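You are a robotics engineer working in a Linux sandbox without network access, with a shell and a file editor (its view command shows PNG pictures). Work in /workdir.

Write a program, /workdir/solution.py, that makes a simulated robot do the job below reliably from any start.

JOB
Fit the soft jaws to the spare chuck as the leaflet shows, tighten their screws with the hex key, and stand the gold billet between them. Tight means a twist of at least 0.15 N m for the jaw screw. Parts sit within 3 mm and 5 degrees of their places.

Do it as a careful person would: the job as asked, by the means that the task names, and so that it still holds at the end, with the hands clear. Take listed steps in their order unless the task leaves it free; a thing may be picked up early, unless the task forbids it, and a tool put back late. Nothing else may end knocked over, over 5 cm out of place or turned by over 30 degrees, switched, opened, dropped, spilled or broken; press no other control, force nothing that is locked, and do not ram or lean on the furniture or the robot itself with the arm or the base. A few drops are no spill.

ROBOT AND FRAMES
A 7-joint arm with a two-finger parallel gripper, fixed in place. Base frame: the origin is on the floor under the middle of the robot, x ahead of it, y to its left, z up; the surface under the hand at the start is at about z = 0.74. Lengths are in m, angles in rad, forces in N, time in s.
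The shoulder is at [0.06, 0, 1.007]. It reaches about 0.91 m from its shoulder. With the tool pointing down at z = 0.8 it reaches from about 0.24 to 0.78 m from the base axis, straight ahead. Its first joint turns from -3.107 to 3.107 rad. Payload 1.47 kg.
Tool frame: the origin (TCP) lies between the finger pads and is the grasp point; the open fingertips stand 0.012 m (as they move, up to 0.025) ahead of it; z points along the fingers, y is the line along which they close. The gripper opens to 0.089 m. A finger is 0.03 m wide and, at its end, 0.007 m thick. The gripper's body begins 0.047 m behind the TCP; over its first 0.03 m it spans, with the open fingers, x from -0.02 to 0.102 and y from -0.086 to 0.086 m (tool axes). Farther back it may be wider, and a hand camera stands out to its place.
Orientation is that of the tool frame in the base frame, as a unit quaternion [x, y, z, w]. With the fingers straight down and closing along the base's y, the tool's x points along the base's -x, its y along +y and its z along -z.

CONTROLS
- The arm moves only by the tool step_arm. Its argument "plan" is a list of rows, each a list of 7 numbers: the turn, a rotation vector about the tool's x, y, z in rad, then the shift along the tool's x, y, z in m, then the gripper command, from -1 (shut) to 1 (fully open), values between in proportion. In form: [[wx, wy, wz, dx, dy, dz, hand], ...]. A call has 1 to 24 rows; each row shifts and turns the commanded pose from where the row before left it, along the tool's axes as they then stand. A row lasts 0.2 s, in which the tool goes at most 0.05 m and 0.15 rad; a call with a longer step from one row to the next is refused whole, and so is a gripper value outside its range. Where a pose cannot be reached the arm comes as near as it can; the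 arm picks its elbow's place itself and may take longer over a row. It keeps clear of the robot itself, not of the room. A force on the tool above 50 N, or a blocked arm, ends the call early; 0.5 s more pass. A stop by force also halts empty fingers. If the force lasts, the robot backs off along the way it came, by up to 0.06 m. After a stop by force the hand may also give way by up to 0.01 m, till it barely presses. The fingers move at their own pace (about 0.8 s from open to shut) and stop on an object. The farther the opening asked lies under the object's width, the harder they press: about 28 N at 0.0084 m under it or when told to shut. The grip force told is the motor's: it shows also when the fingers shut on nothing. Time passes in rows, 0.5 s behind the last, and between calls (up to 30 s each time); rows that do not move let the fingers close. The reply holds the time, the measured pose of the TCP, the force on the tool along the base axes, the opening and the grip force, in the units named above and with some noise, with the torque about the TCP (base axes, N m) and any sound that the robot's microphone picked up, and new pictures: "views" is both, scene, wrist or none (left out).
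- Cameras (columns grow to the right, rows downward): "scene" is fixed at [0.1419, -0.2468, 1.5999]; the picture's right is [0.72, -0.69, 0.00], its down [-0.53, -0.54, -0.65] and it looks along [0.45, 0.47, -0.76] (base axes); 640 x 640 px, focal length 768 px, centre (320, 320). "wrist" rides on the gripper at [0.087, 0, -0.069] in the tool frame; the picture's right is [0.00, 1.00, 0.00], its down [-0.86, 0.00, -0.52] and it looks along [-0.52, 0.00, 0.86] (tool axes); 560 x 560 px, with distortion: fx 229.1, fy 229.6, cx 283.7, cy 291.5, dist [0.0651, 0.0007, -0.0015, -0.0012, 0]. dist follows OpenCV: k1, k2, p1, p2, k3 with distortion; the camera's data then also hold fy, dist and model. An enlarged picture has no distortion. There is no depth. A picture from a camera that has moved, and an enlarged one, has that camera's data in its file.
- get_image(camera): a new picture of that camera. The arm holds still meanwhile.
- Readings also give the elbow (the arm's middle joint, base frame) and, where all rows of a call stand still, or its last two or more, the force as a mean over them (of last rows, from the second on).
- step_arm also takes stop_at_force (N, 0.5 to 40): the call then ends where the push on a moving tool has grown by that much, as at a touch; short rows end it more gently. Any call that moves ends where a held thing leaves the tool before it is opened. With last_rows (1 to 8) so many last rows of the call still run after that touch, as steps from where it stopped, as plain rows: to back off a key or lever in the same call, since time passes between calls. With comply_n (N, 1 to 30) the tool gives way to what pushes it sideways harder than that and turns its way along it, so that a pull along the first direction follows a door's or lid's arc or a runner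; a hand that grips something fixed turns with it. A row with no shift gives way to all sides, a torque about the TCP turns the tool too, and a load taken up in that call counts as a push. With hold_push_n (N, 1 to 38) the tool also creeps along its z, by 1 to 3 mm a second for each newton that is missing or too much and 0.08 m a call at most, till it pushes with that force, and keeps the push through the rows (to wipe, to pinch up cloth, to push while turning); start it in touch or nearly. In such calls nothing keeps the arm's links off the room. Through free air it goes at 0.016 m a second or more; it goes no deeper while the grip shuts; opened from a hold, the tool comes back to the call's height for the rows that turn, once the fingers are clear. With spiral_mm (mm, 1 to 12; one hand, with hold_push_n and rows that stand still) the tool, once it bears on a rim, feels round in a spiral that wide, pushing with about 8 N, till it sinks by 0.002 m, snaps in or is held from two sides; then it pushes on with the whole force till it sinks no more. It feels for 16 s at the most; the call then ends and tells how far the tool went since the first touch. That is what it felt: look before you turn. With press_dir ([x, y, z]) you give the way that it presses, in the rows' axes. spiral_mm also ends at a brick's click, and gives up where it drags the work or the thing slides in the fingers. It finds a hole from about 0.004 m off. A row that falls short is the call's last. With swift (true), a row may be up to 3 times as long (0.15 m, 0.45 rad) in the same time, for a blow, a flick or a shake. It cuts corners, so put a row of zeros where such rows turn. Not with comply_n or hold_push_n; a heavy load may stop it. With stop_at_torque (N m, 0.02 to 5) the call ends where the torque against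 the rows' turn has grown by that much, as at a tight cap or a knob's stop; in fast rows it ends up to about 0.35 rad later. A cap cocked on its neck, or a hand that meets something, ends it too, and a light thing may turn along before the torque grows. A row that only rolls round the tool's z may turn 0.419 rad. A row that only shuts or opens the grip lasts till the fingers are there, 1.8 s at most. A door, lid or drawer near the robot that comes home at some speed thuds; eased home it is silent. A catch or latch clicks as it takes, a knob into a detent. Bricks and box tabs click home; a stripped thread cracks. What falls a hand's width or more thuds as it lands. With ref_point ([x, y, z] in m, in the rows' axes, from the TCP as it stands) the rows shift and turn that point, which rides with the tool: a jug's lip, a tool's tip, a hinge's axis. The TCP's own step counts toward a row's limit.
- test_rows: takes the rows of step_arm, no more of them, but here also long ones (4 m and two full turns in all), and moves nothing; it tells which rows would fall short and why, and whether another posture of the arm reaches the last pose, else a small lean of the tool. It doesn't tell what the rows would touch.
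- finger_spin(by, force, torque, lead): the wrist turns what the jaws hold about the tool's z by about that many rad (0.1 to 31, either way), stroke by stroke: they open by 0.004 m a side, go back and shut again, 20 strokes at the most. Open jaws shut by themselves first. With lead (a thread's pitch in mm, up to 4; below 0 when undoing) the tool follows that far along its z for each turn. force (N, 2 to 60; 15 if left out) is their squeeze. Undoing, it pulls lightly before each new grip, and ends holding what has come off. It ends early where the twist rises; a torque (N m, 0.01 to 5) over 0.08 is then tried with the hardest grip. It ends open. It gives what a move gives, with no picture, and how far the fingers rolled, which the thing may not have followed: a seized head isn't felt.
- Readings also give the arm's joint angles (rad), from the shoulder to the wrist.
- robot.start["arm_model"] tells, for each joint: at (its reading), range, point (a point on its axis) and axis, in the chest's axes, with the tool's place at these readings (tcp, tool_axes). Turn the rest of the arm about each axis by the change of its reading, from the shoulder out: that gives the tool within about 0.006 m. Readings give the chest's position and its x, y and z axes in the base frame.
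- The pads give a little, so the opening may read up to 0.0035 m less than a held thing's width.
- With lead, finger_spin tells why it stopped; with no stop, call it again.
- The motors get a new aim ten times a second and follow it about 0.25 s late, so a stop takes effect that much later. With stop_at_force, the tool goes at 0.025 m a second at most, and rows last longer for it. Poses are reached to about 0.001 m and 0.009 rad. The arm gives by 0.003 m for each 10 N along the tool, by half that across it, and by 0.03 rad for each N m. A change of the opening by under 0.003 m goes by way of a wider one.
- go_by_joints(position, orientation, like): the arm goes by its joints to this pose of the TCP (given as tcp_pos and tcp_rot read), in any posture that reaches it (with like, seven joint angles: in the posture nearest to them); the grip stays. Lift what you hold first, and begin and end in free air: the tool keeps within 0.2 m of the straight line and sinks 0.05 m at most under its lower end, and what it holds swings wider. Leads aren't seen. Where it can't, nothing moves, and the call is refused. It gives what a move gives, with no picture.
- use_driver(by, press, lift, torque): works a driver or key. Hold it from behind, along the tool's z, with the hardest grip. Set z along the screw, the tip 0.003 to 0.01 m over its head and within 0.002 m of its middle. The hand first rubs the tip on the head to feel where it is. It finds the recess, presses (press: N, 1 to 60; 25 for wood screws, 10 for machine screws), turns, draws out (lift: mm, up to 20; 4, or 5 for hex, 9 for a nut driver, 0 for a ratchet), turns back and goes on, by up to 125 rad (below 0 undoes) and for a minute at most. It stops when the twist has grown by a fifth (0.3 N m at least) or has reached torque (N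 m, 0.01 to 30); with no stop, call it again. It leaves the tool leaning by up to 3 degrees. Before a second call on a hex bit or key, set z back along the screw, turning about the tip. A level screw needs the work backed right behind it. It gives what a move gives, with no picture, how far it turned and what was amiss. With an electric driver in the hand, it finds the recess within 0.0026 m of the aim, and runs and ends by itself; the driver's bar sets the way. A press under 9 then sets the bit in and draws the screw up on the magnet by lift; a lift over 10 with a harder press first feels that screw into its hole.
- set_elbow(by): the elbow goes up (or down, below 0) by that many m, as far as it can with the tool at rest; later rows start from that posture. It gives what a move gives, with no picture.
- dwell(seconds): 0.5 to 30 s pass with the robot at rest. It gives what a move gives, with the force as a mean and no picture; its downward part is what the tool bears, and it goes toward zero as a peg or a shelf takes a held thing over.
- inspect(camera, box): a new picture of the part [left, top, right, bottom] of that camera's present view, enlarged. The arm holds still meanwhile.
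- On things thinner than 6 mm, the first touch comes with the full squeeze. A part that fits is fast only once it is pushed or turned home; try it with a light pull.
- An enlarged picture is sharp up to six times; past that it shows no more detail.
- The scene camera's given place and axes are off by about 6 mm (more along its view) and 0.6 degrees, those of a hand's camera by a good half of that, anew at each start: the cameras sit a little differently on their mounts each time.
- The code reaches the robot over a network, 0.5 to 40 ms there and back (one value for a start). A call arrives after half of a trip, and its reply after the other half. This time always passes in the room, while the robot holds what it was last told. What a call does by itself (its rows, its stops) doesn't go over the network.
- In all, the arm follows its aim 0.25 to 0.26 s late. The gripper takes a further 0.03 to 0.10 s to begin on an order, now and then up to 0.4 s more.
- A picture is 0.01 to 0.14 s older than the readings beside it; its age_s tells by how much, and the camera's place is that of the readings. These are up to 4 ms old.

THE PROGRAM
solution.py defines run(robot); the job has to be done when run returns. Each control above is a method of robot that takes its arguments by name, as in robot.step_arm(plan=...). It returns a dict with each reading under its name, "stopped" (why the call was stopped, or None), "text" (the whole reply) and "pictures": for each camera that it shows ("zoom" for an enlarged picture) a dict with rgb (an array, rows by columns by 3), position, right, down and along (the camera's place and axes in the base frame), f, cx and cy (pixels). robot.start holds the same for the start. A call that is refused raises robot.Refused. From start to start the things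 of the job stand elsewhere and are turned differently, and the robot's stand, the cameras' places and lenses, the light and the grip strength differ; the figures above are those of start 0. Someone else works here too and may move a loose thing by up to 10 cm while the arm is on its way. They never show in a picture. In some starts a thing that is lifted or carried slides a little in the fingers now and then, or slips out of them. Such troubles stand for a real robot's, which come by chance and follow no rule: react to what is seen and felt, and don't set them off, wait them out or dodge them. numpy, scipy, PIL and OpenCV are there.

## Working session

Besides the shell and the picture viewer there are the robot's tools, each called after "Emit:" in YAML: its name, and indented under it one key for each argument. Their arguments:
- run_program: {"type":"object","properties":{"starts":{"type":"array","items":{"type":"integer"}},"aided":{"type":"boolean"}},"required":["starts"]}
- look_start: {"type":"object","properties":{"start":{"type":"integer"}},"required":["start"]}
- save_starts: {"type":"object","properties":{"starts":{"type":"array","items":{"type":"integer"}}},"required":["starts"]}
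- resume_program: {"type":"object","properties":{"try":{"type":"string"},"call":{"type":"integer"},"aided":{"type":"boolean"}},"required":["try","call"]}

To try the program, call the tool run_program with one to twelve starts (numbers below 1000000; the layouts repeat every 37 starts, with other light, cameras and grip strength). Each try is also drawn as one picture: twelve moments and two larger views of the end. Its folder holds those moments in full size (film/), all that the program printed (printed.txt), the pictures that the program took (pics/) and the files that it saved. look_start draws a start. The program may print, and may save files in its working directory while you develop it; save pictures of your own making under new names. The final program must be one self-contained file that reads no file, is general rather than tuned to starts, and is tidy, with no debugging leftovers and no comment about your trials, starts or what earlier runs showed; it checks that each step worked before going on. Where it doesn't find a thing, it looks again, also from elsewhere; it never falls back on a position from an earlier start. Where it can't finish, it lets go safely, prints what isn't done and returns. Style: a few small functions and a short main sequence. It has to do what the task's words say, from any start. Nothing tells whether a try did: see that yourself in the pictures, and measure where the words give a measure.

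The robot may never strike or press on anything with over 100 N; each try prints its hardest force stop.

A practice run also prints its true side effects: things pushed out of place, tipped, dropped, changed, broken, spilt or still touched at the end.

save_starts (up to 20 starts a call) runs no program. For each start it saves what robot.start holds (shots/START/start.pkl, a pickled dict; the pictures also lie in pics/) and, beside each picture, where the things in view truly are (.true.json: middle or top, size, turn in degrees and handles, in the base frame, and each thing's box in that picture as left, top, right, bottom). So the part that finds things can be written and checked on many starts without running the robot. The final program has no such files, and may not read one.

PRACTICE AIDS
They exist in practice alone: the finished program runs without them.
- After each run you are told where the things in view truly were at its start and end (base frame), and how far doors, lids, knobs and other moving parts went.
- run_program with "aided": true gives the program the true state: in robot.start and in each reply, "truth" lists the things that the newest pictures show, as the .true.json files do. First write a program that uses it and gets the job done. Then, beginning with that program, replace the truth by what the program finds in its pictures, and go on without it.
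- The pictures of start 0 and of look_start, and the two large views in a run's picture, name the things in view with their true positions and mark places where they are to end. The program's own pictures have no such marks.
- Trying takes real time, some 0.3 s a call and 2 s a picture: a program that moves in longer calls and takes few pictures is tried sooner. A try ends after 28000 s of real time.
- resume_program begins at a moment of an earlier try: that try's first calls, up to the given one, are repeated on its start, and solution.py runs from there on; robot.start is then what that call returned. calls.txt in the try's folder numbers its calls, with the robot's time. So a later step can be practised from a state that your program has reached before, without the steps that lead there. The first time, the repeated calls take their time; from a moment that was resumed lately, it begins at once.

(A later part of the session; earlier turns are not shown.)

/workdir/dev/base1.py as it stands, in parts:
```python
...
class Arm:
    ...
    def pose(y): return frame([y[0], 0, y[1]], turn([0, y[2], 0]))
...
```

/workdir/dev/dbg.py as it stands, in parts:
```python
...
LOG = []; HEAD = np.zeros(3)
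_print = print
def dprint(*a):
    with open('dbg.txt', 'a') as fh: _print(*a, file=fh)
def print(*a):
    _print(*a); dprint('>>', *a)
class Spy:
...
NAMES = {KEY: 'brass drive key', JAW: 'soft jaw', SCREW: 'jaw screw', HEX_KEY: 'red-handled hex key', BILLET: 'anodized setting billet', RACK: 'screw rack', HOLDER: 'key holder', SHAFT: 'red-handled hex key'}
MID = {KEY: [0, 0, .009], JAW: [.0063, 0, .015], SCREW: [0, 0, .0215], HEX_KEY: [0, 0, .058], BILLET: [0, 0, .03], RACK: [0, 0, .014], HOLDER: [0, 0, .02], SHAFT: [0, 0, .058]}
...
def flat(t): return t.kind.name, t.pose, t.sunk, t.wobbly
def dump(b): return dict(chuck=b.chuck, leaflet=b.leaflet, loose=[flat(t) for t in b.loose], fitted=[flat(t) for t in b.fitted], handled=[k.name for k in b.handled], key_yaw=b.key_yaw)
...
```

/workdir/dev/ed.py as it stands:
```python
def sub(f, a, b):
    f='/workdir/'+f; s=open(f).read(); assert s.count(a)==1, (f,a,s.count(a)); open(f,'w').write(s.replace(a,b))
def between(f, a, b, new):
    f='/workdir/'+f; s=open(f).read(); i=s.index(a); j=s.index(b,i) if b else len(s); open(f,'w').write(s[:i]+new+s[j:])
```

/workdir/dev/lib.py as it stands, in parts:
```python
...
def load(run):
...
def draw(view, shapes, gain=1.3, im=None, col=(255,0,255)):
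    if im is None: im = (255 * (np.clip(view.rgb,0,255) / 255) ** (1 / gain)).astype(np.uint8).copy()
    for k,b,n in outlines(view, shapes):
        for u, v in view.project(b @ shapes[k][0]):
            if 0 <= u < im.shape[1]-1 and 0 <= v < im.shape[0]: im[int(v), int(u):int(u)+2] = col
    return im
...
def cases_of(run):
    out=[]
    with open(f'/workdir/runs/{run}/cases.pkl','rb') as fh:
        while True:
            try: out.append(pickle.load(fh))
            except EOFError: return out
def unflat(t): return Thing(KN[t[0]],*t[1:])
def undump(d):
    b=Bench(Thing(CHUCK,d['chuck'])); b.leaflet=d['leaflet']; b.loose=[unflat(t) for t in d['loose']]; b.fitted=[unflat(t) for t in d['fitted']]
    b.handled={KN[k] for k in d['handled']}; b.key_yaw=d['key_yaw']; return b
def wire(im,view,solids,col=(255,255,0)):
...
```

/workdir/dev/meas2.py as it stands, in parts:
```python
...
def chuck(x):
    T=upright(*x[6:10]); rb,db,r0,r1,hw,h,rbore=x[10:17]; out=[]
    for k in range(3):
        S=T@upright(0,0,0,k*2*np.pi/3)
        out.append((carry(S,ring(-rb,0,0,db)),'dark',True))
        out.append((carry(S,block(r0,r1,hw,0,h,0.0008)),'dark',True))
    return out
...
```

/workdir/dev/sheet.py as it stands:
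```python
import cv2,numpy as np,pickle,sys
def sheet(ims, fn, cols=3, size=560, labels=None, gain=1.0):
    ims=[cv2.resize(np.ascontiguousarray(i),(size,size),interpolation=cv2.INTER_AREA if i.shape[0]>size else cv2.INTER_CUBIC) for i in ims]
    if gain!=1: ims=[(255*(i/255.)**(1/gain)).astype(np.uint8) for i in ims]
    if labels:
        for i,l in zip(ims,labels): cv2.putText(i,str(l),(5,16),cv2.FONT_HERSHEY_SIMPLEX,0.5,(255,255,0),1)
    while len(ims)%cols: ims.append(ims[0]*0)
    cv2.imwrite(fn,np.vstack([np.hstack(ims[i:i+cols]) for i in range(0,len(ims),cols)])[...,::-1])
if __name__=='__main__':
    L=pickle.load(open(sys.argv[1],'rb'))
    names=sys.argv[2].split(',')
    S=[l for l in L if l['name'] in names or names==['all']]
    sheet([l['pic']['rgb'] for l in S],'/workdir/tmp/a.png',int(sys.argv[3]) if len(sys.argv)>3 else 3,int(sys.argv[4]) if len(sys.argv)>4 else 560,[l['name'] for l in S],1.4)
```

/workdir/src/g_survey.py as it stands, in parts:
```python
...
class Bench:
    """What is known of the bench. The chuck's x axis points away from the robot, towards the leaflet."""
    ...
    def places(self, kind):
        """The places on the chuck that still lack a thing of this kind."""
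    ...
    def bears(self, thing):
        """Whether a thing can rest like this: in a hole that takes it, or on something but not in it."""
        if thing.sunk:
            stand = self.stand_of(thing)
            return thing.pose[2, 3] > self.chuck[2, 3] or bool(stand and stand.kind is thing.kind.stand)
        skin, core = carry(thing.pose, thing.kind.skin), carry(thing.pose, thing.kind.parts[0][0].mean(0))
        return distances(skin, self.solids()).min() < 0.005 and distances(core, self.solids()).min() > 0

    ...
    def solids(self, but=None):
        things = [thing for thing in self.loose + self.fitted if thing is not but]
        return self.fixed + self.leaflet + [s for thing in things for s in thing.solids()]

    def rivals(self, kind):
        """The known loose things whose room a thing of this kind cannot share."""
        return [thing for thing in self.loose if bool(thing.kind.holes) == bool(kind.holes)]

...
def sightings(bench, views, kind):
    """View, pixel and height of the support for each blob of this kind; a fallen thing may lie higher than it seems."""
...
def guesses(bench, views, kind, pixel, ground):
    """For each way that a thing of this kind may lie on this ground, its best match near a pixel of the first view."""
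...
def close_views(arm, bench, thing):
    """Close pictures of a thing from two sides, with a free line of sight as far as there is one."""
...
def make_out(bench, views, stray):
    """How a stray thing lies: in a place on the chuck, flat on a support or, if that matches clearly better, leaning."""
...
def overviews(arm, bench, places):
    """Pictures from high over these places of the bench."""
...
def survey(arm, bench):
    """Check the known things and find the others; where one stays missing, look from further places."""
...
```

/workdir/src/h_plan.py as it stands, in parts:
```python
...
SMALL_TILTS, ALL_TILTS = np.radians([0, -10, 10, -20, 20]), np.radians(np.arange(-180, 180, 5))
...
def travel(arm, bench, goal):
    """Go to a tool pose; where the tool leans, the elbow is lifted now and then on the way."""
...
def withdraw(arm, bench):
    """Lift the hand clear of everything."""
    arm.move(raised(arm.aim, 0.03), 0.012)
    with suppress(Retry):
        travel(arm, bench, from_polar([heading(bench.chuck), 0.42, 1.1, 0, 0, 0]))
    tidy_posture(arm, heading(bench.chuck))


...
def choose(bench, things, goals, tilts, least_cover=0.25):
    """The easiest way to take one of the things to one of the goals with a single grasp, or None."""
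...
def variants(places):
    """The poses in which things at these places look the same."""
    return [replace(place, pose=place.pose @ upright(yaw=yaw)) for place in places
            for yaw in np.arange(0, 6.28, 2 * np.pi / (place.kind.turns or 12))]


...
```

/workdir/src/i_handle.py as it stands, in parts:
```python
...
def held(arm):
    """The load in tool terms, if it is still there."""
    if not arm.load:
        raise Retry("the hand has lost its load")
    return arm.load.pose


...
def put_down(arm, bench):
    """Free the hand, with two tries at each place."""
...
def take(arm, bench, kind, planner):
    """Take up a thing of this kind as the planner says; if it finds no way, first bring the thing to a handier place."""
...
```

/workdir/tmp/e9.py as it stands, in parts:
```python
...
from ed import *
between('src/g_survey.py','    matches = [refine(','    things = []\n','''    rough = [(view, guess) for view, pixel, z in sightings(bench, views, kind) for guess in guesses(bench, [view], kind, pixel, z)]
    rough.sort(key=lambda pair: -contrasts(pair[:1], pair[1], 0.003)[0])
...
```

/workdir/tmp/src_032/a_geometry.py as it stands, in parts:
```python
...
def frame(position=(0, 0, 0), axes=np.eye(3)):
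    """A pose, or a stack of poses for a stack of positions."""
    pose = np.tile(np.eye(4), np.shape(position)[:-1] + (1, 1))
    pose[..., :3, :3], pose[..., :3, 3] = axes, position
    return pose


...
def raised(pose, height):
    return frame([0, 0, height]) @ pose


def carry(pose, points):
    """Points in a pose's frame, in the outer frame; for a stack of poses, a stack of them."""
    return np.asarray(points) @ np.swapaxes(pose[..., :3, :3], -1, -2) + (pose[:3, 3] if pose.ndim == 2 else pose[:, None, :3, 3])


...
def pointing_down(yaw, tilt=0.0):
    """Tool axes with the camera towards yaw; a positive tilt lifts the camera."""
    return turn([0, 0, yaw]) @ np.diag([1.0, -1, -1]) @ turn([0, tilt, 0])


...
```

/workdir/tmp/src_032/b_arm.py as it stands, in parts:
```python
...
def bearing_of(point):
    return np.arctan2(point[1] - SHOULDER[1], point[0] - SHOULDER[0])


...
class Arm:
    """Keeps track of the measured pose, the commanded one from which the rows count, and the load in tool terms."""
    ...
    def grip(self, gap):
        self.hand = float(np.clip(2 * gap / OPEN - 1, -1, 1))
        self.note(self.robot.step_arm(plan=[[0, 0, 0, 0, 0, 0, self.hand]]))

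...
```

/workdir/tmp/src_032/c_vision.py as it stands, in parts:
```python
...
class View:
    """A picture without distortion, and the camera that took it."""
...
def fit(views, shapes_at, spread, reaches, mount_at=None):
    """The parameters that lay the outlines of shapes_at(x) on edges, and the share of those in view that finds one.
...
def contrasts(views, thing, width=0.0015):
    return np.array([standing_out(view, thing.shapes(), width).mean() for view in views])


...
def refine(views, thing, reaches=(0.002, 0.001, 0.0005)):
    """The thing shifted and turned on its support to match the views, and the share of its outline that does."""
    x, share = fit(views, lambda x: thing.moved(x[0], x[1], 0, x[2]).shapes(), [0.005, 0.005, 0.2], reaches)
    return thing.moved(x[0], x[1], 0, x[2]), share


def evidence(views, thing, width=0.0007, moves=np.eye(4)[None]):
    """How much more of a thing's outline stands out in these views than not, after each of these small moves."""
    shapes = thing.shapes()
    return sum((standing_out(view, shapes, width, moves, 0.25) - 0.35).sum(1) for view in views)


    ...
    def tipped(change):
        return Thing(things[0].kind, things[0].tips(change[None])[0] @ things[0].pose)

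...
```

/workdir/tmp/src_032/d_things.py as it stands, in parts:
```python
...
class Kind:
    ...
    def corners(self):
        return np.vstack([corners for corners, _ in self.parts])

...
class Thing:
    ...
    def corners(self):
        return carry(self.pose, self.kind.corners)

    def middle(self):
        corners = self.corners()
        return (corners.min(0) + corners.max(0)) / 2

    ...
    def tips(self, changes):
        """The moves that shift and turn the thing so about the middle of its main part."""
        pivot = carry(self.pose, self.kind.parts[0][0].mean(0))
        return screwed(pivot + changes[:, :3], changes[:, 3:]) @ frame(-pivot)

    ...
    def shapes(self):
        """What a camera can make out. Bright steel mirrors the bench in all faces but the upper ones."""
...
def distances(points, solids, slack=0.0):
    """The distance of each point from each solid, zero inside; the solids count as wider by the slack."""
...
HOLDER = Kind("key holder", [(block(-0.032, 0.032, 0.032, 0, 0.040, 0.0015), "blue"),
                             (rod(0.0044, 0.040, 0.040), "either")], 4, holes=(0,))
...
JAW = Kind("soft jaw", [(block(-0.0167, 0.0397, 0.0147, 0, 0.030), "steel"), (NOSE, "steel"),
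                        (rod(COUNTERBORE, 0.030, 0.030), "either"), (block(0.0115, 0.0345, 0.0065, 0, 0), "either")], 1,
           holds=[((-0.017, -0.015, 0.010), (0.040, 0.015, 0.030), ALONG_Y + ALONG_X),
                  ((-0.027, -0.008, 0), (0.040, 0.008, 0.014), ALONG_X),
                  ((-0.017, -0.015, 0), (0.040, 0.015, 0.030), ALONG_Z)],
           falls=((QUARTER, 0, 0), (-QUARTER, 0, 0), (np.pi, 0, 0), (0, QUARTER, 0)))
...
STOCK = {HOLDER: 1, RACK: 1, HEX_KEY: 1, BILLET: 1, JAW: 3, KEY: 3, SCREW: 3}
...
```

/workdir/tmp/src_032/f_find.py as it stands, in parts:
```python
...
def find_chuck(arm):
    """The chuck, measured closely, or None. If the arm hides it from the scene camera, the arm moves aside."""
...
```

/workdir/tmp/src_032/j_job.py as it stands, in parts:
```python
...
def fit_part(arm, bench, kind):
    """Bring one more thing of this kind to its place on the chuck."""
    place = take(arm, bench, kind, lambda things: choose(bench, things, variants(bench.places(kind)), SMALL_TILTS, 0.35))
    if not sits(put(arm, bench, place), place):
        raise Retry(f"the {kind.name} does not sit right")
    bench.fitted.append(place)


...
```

```bash
cd /workdir/dev; cat tex.py; cat > tdrop.py <<'E'
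from lib import *
# tdrop.py run ... : the recorded drops
def drops(runs):
    for r in runs:
        L=load(r)
        for c in cases_of(r):
            if c[0]=='dropped':
                b=undump(c[-2]); yield r,L[c[1][-1]]['n'],b,[View(L[i]['pic'],c[-1]) for i in c[1]],View(L[c[1][0]-1]['pic'],c[-1]),unflat(c[2]),unflat(c[3])
if __name__=='__main__':
    ims=[]
    for r,n,b,views,over,lost,true in drops(sys.argv[1:]):
        if true.middle()[2]<b.table+0.03: continue
        t=time.time(); th=make_out(b,views,true)
        print(r,n,(carry(inv(b.chuck),true.middle())*1000).round(),th and (th.pose[2,:3].round(2),((th.middle()-true.middle())*1000).round(),contrasts(views,th)),f'{time.time()-t:.0f}s')
        ims+=[draw(over,[])]+[draw(v,th.shapes() if th else []) for v in views]
    sheet(ims,'../tmp/a.png',3,400)
E
python3 - <<'E'
from ed import *
between('src/c_vision.py','\n    def tipped(change):',None,'''    best, shapes = things[0], things[0].shapes()
    x, _ = fit(views, lambda x: [(carry(best.tips(x[None])[0], corners), tint) for corners, tint in shapes],
               [0.003] * 3 + [0.1] * 3, (0.0015, 0.0007))
    return Thing(best.kind, best.tips(x[None])[0] @ best.pose)


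''')
E
python3 tdrop.py 033_start24 033_start25 033_start26 033_start27
```

```text
from lib import *
# tex.py run[:n,n] ... : redo the examinations of a run offline
NAMES = {KEY: 'brass drive key', JAW: 'soft jaw', SCREW: 'jaw screw', HEX_KEY: 'red-handled hex key', BILLET: 'anodized setting billet'}
MID = {KEY: [0, 0, .009], JAW: [.0063, 0, .015], SCREW: [0, 0, .0215], HEX_KEY: [0, 0, .058], BILLET: [0, 0, .03]}
ims=[]
for a in sys.argv[1:]:
    r,*ns=a.split(':'); L=load(r); seen=[]
    for c in cases_of(r):
        if c[0]!='examine': continue
        n=L[c[1][-1]]['n']; stray=unflat(c[2]); kind=stray.kind
        if ns and str(n) not in ns[0].split(',') and kind.name[:3] not in ns[0]: continue
        if any(k is kind and norm(p-stray.middle())<0.012 for k,p in seen): continue
        seen.append((kind,stray.middle()))
        b=undump(c[-2]); views=[View(L[i]['pic'],c[-1]) for i in c[1]]; t=time.time()
        th=make_out(b,views,stray)
        if not th: print(r,n,kind.name,'none'); continue
        T=[t for i in c[1] for t in L[i]['truth'] if t['name']==NAMES[kind]]
        p=carry(th.pose,MID[kind]); tt=min(T,key=lambda t:norm(p-t['centre'])) if T else None
        e=(p-tt['centre'])*1000 if T else np.full(3,999); real=T and min(norm(stray.middle()-t['centre']) for t in T)<0.04
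        C=contrasts(views,th); ok=C.mean()>0.6
        flag='' if (ok and norm(e)<2.5) or (not ok and not real) else '<<<'
        if flag or ns or (not ok and C.mean()>0.52) or (ok and C.mean()<0.7): print(r[4:],n,kind.name,'real' if real else 'junk',e.round(),f"tilt {np.degrees(np.arccos(th.pose[2,2])):.0f}/{tt and tt['tilt']} ev {evidence(views,th)[0]:.0f} c{C} {time.time()-t:.0f}s",flag,flush=True)
        if flag or ns: ims+=[draw(v,th.shapes()) for v in views]
if ims: sheet(ims[:20],'../tmp/a.png',5,256)
033_start24 257 [23. 53. 15.] (array([0., 0., 1.]), array([-1., -2., -0.]), array([0.84, 0.77], dtype=float32)) 10s
033_start25 218 [14. 28. 21.] (array([ 0.13,  0.04, -0.99]), array([-6., -9., -4.]), array([0.75, 0.24], dtype=float32)) 13s
033_start26 164 [ 6. 11. 19.] (array([-1.,  0.,  0.]), array([-8., 24., 18.]), array([0.27, 0.4 ], dtype=float32)) 14s
033_start27 688 [-28.  49.  39.] (array([0., 0., 1.]), array([2., 2., 0.]), array([0.73, 0.88], dtype=float32)) 16s
```

View /workdir/tmp/a.png

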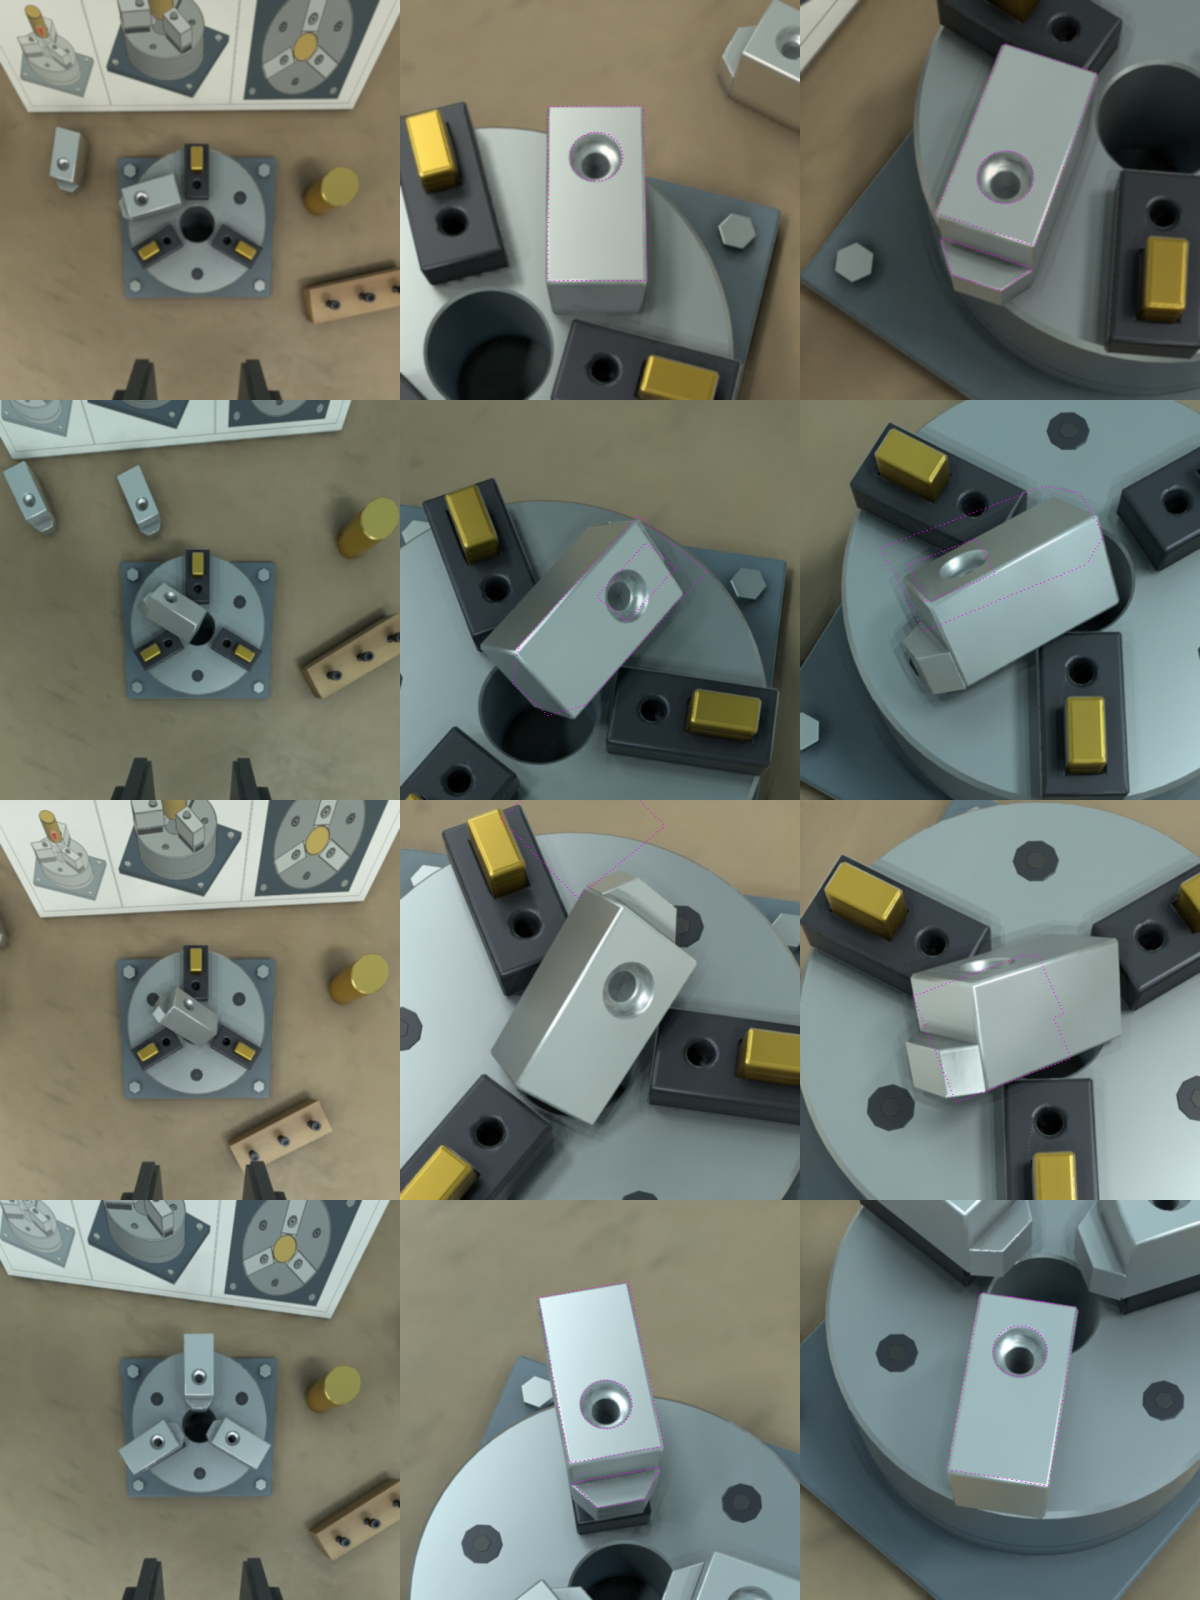

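```bash
cd /workdir/dev; cat > /tmp/t2.py <<'E'
import sys; sys.path.insert(0,'/workdir/dev')
from lib import *
ims=[]
for r,n in (('033_start21',472),('033_start27',218)):
    L=load(r); c=[c for c in cases_of(r) if c[0]=='examine' and L[c[1][-1]]['n']==n][0]
    b=undump(c[-2]); views=[View(L[i]['pic'],c[-1]) for i in c[1]]; stray=unflat(c[2])
    s=refine(views,stray)[0]
    print(b.bears(s),contrasts(views,s),evidence(views,s),[(t.kind.name,(carry(inv(b.chuck),t.middle())*1000).round(),t.pose[2,:3].round(2)) for t in b.loose if t.kind is JAW])
    skin=carry(s.pose,JAW.skin); print(distances(skin,b.solids()).min(),s.corners()[:,2].min()-b.table)
    print([(carry(inv(b.chuck),t['centre'])*1000).round() for t in L[c[1][0]]['truth'] if t['name']=='soft jaw'])
    ims+=[wire(draw(v,s.shapes()),v,[x for t in b.loose for x in t.solids()]) for v in views]
sheet(ims,'../tmp/a.png',4,320)
E
python3 /tmp/t2.py
```

```text
False [0.96 0.8 ] [157.97] [('soft jaw', array([ 44., 321., -51.]), array([0., 0., 1.]))]
0.0 0.0
[array([-124.,  209.,  -50.]), array([-23., -40.,  30.]), array([ 44., 319., -50.])]
False [0.98 0.99] [180.48] [('soft jaw', array([ 73., 325., -51.]), array([0., 0., 1.]))]
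0.0 0.0
[array([ 14., 213., -51.]), array([ 87., 253., -51.]), array([ 75., 325., -51.])]
```

View /workdir/tmp/a.png

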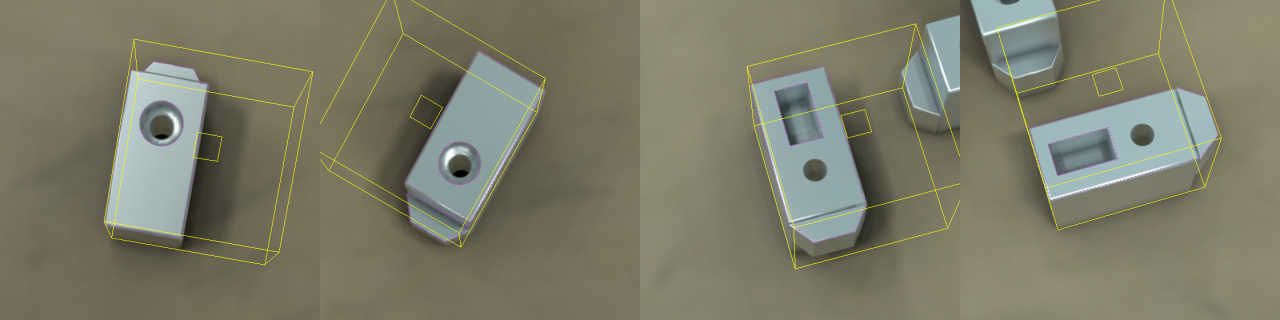

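```bash
cd /workdir/dev; cat tspot.py; cat > thold2.py <<'E'
from lib import *
import os
# holder candidates in recorded surveys
out=[]
for r in sys.argv[1:]:
    L=load(r); done=0
    for c in cases_of(r):
        if c[0]!='survey' or len(c[2])>4: continue
        idx=[[i for i in c[1] if np.allclose(View(L[i]['pic']).told,t)][-1] if False else None for t in c[2]]
        P={i:np.array(L[i]['pic']['position']) for i in c[1]}
        idx=[max(i for i in P if norm(P[i]-t[:3,3])<1e-6) for t in c[2]]
        views=[View(L[i]['pic'],c[-1]) for i in idx]
        T=[t for l in L[:idx[-1]+1] for t in l['truth'] or [] if t['name']=='key holder']
        if not T: continue
        b=undump(c[-2]); b.loose=[]
        rough=[(v,g) for v,p,z in sightings(b,views,HOLDER) for g in guesses(b,[v],HOLDER,p,z)]
        rough.sort(key=lambda pair: -contrasts(pair[:1], pair[1], 0.003)[0])
        M=[refine([v],g,(0.003,0.0015))[0] for v,g in rough[:14]]
        true=[m for m in M if norm(m.middle()-T[-1]['centre'])<0.008]; false=[m for m in M if norm(m.middle()-T[-1]['centre'])>0.02]
        sc=lambda m:np.maximum(contrasts(views,m)-0.3,0).sum()
        bt=max(true,key=sc,default=None); bf=max(false,key=sc,default=None)
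        print(r,L[idx[-1]]['n'],'true',(carry(inv(b.chuck),T[-1]['centre'])*1000).round()[:2],bt and contrasts(views,bt),'false',bf and ((carry(inv(b.chuck),bf.middle())*1000).round()[:2],contrasts(views,bf)),'<<<' if not bt or (bf and sc(bf)>sc(bt)-0.08) else '',flush=True)
        pickle.dump(([dict(L[i]['pic']) for i in idx],c[-1],[m.pose for m in true],[m.pose for m in false]),open(f'/workdir/tmp/hold_{r}_{L[idx[-1]]["n"]}.pkl','wb'))
        done+=1
        if done>=3: break
E
(python3 thold2.py 033_start2{1,2,3,4} 032_start1{2,3,4,5} > /tmp/o1 &  python3 thold2.py 033_start2{5,6,7,8} 032_start{16,18,19,20} > /tmp/o2; wait); cat /tmp/o1 /tmp/o2 | sed 's/array//g; s/, dtype=float32//g; s/  */ /g'
```

```text
from lib import *
# tspot.py run[:kindprefix] ... : redo the surveys for missing handled things offline; rank of the true one
NAMES = {KEY: 'brass drive key', JAW: 'soft jaw', SCREW: 'jaw screw', HEX_KEY: 'red-handled hex key', BILLET: 'anodized setting billet'}
for a in sys.argv[1:]:
    r,*ks=a.split(':'); L=load(r); seen=[]
    for c in cases_of(r):
        if c[0]!='survey' or len(c[2])>4: continue
        b=undump(c[3]); idx=[max(i for i in c[1] if np.allclose(L[i]['pic']['position'],t[:3,3])) for t in c[2]]
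        views=[View(L[i]['pic'],c[4]) for i in idx]
        b.loose=[th for th in b.loose if th.kind.holes or shows(views,th)]
        for kind in b.handled:
            if not b.missing(kind) or (ks and kind.name[:3] not in ks[0]): continue
            T={tuple(t['centre']) for i in idx for t in L[i]['truth'] if t['name']==NAMES[kind]}
            T=[np.array(t) for t in T if all(norm(th.middle()-t)>0.012 for th in b.loose+b.fitted if th.kind is kind)]
            if not T: print(r,L[idx[-1]]['n'],kind.name,'not in truth'); continue
            if any(norm(T[0]-s)<0.01 for s in seen): continue
            seen.append(T[0]); t0=time.time(); F=spot(b,views,kind)
            d=[min(norm(th.middle()-t) for t in T)*1000 for th in F]; rank=next((i for i,x in enumerate(d) if x<25+20*(kind is HEX_KEY)),None)
            print(r[2:],L[idx[-1]]['n'],kind.name,carry(inv(b.chuck),T[0])*1000//1,'rank',rank,'of',len(F),np.round(d[:4]),f'{time.time()-t0:.0f}s',flush=True)
033_start21 40 true [ 85. -374.] [0. 0. 0.57 0.74] false (([ 65., 257.]), ([0.38, 0.04, 0. , 0. ])) 
033_start21 104 true [ 85. -374.] [0. 0. 0.61 0.74] false (([ 65., 257.]), ([0.39, 0.04, 0. , 0. ])) 
033_start21 315 true [ 85. -374.] [0. 0. 0.57 0.74] false (([ 65., 258.]), ([0.39, 0.04, 0. , 0. ])) 
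033_start22 43 true [ 65. -369.] [0. 0. 0.64 0.77] false (([ 34., 313.]), ([0.39, 0. , 0. , 0. ])) 
033_start22 97 true [ 65. -369.] [0. 0. 0.62 0.78] false (([ 35., 312.]), ([0.37, 0. , 0. , 0. ])) 
033_start22 186 true [ 65. -369.] [0. 0. 0.62 0.77] false (([ 35., 312.]), ([ 0.39, -0. , 0. , 0. ])) 
033_start23 41 true [ -65. -407.] [0. 0. 0.77 0.66] false (([ 13., 197.]), ([0.45, 0.09, 0. , 0. ])) 
033_start23 149 true [ -65. -407.] [0. 0. 0.77 0.64] false (([ 13., 198.]), ([0.44, 0.09, 0. , 0. ])) 
033_start24 41 true [ -12. -394.] [0. 0. 0.4 0.49] false (([119., 311.]), ([0.33, 0. , 0. , 0. ])) 
033_start24 67 true [ -12. -394.] [0. 0. 0.41 0.52] false (([119., 311.]), ([0.33, 0. , 0. , 0. ])) 
033_start24 277 true [ -12. -394.] [0. 0. 0.4 0.51] false (([119., 310.]), ([0.33, 0. , 0. , 0. ])) 
032_start12 41 true [ 99. -338.] [0. 0. 0.67 0.92] false (([ 37., 177.]), ([0.37, 0.11, 0. , 0. ])) 
032_start12 78 true [ 99. -338.] [0. 0. 0.63 0.93] false (([ 41., 261.]), ([0.42, 0.1 , 0. , 0. ])) 
032_start12 152 true [ 99. -338.] [0. 0. 0.66 0.92] false (([ 52., 141.]), ([0.07, 0.37, 0. , 0. ])) 
032_start13 41 true [ 48. -282.] [0. 0.04 0.46 0.54] false (([ 58., 271.]), ([0.35, 0.04, 0. , 0. ])) 
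032_start13 67 true [ 48. -282.] [0. 0.04 0.45 0.54] false (([ 58., 270.]), ([0.36, 0.03, 0. , 0. ])) 
032_start13 110 true [ 48. -282.] [0. 0.05 0.47 0.52] false (([ 58., 271.]), ([0.36, 0.04, 0. , 0. ])) 
032_start14 41 true [ -36. -374.] [0. 0. 0.57 0.78] false (([ 55., 237.]), ([0.4 , 0.18, 0. , 0. ])) 
032_start14 68 true [ -36. -374.] [0. 0. 0.58 0.76] false (([ 55., 237.]), ([0.4 , 0.23, 0. , 0. ])) 
032_start14 151 true [ -36. -374.] [0. 0. 0.58 0.74] false (([ 55., 237.]), ([0.41, 0.24, 0. , 0. ])) 
032_start15 42 true [ 165. -373.] [0. 0. 0.69 0.73] false (([ 45., 198.]), ([0.45, 0.11, 0. , 0. ])) 
032_start15 79 true [ 165. -373.] [0. 0. 0.68 0.69] false (([ 41., 195.]), ([0.43, 0.44, 0. , 0. ])) 
032_start15 170 true [ 165. -373.] [0. 0. 0.68 0.69] false (([ 46., 193.]), ([0.43, 0.1 , 0. , 0. ])) 
033_start25 41 true [ 153. -348.] [0. 0. 0.67 0.95] false (([151., 228.]), ([0.37, 0.08, 0. , 0. ])) 
033_start25 141 true [ 153. -348.] [0. 0. 0.66 0.95] false (([148., 87.]), ([0.2 , 0.36, 0. , 0. ])) 
033_start26 43 true [ -67. -397.] [0. 0. 0.65 0.62] false (([142., 287.]), ([0.37, 0.01, 0. , 0. ])) 
033_start26 183 true [ -67. -397.] [0. 0. 0.65 0.63] false (([134., 285.]), ([0.37, 0. , 0. , 0. ])) 
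033_start27 40 true [ 93. -323.] [0. 0. 0.57 0.77] false (([ 40., 184.]), ([0.41, 0.1 , 0. , 0. ])) 
033_start27 207 true [ 93. -323.] [0. 0. 0.56 0.76] false (([ 30., 219.]), ([0.42, 0.11, 0. , 0. ])) 
033_start27 478 true [ 93. -323.] [0. 0. 0.56 0.75] false (([ 30., 218.]), ([0.4 , 0.11, 0. , 0. ])) 
033_start28 43 true [ 93. -365.] [0. 0. 0.61 0.92] false (([ 1., 203.]), ([0.39, 0.17, 0. , 0. ])) 
033_start28 130 true [ 93. -365.] [0. 0. 0.62 0.93] false (([ 1., 203.]), ([0.39, 0.17, 0. , 0. ])) 
033_start28 271 true [ 93. -365.] [0. 0. 0.63 0.93] false (([ 65., 221.]), ([0.38, 0.22, 0. , 0. ])) 
032_start16 42 true [ 77. -354.] [0. 0. 0.75 0.93] false (([ 22., 182.]), ([0.41, 0.13, 0. , 0. ])) 
032_start16 71 true [ 77. -354.] [0. 0. 0.95 0.96] false (([ 22., 182.]), ([0.41, 0.13, 0. , 0. ])) 
032_start16 191 true [ 77. -353.] [0. 0. 0.95 0.96] false (([ 22., 182.]), ([0.42, 0.13, 0. , 0. ])) 
032_start18 42 true [ 123. -262.] [0. 0.23 0.62 0.92] false (([ 4., 331.]), ([0.4, 0. , 0. , 0. ])) 
032_start18 79 true [ 123. -262.] [0. 0.23 0.61 0.93] false (([ 5., 331.]), ([0.39, 0. , 0. , 0. ])) 
032_start18 130 true [ 123. -262.] [0. 0.22 0.62 0.92] false (([ 4., 331.]), ([0.4, 0. , 0. , 0. ])) 
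032_start19 42 true [ 147. -294.] [0. 0.05 0.62 0.87] false (([ 36., 197.]), ([0.42, 0.1 , 0. , 0. ])) 
032_start19 69 true [ 147. -294.] [0. 0.06 0.93 0.85] false (([ 36., 197.]), ([0.4, 0.1, 0. , 0. ])) 
032_start19 153 true [ 145. -295.] [0. 0.07 0.93 0.9 ] false (([ 36., 197.]), ([0.42, 0.1 , 0. , 0. ])) 
032_start20 42 true [ -81. -378.] [0. 0. 0.66 0.73] false (([ 27., 233.]), ([0.4, 0.2, 0. , 0. ])) 
032_start20 72 true [ -81. -378.] [0. 0. 0.56 0.75] false (([-19., 218.]), ([0.39, 0.13, 0. , 0. ])) 
032_start20 192 true [ -81. -378.] [0. 0. 0.59 0.7 ] false (([ 31., 239.]), ([0.38, 0.18, 0. , 0. ])) 
```

```bash
cd /workdir/dev; rm -f ../tmp/hold_*.pkl; python3 - <<'E'
from ed import *
sub('src/g_survey.py','''        return distances(skin, self.solids()).min() < 0.005 and distances(core, self.solids()).min() > 0''',
'''        others = self.fixed if thing.kind.holes else self.solids()
        return distances(skin, others).min() < 0.005 and distances(core, others).min() > 0''')
sub('src/g_survey.py','''if bool(thing.kind.holes) == bool(kind.holes)]''','''if not (thing.sunk if kind.holes else thing.kind.holes)]''')
E
cat > record.py <<'E'
# drop things at rest over the chuck and record close views (practice only)
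def run(robot):
    import traceback
    rng = np.random.default_rng(int(robot.start['pictures']['scene']['rgb'].sum()))
    try:
        arm = Arm(Spy(robot)); bench = Bench(find_chuck(arm)); withdraw(arm, bench); survey(arm, bench)
        for kind, count in BEFORE(rng):
            while STOCK[kind] - len(bench.places(kind)) < count:
                try: fit_part(arm, bench, kind)
                except Retry as e:
                    dprint('>>', e)
                    if arm.load: put_down(arm, bench)
                    withdraw(arm, bench); survey(arm, bench)
        gone = []
        for kind in DROP:
            if not [t for t in bench.loose if t.kind is kind]: continue
            try:
                place = take(arm, bench, kind, lambda things: choose(bench, things, variants(bench.places(kind)), SMALL_TILTS, 0.35))
                top = max([0.014] + [t.corners()[:, 2].max() - bench.chuck[2, 3] for t in bench.fitted])
                here = carry(bench.chuck, [*rng.uniform(-0.035, 0.035, 2), top + 0.018])
                goal = frame(here, pointing_down(bearing_of(here) + rng.uniform(-2, 2)))
                goal = raised(goal, here[2] - (goal @ held(arm))[2, 3]); travel(arm, bench, goal); lost = Thing(kind, arm.pose @ held(arm))
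            except Retry as e:
                dprint('>>', e); return
            arm.grip(arm.gap + 0.012)
            withdraw(arm, bench); views = list(overviews(arm, bench, [(0, 0)]))
            T = [np.array(t['centre']) for t in LOG[-1]['truth'] if t['name'] == NAMES[kind] and all(norm(np.array(t['centre']) - o.middle()) > 0.008 for o in bench.loose + bench.fitted if o.kind is kind)]
            T = [c for c in T if norm(carry(inv(bench.chuck), c)[:2]) < 0.1 and c[2] > bench.table + 0.04]
            _print(kind.name, [(carry(inv(bench.chuck), c) * 1000).round() for c in T])
            if T:
                stray = Thing(kind, frame(T[0] - MID[kind]))
                views = close_views(arm, bench, Thing(kind, frame(np.r_[(bench.chuck[:2, 3] + T[0][:2]) / 2, T[0][2]] - MID[kind])))
                with open('cases.pkl', 'ab') as fh: pickle.dump(('dropped', list(range(len(LOG)))[-len(views):], flat(lost), flat(stray), dump(bench), arm.mount), fh)
                return
    except Exception as e:
        dprint(traceback.format_exc()); _print('CRASH', repr(e), traceback.extract_tb(e.__traceback__)[-1][1:3])
E
cd ..; (cat dev/record.py; echo 'DROP = (JAW, JAW, JAW); BEFORE = lambda rng: [(KEY, 3), (JAW, int(rng.choice([0, 0, 1, 2])))]') > tmp/x.py; dev/build.sh tmp/x.py
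```

```text
(no output)
```

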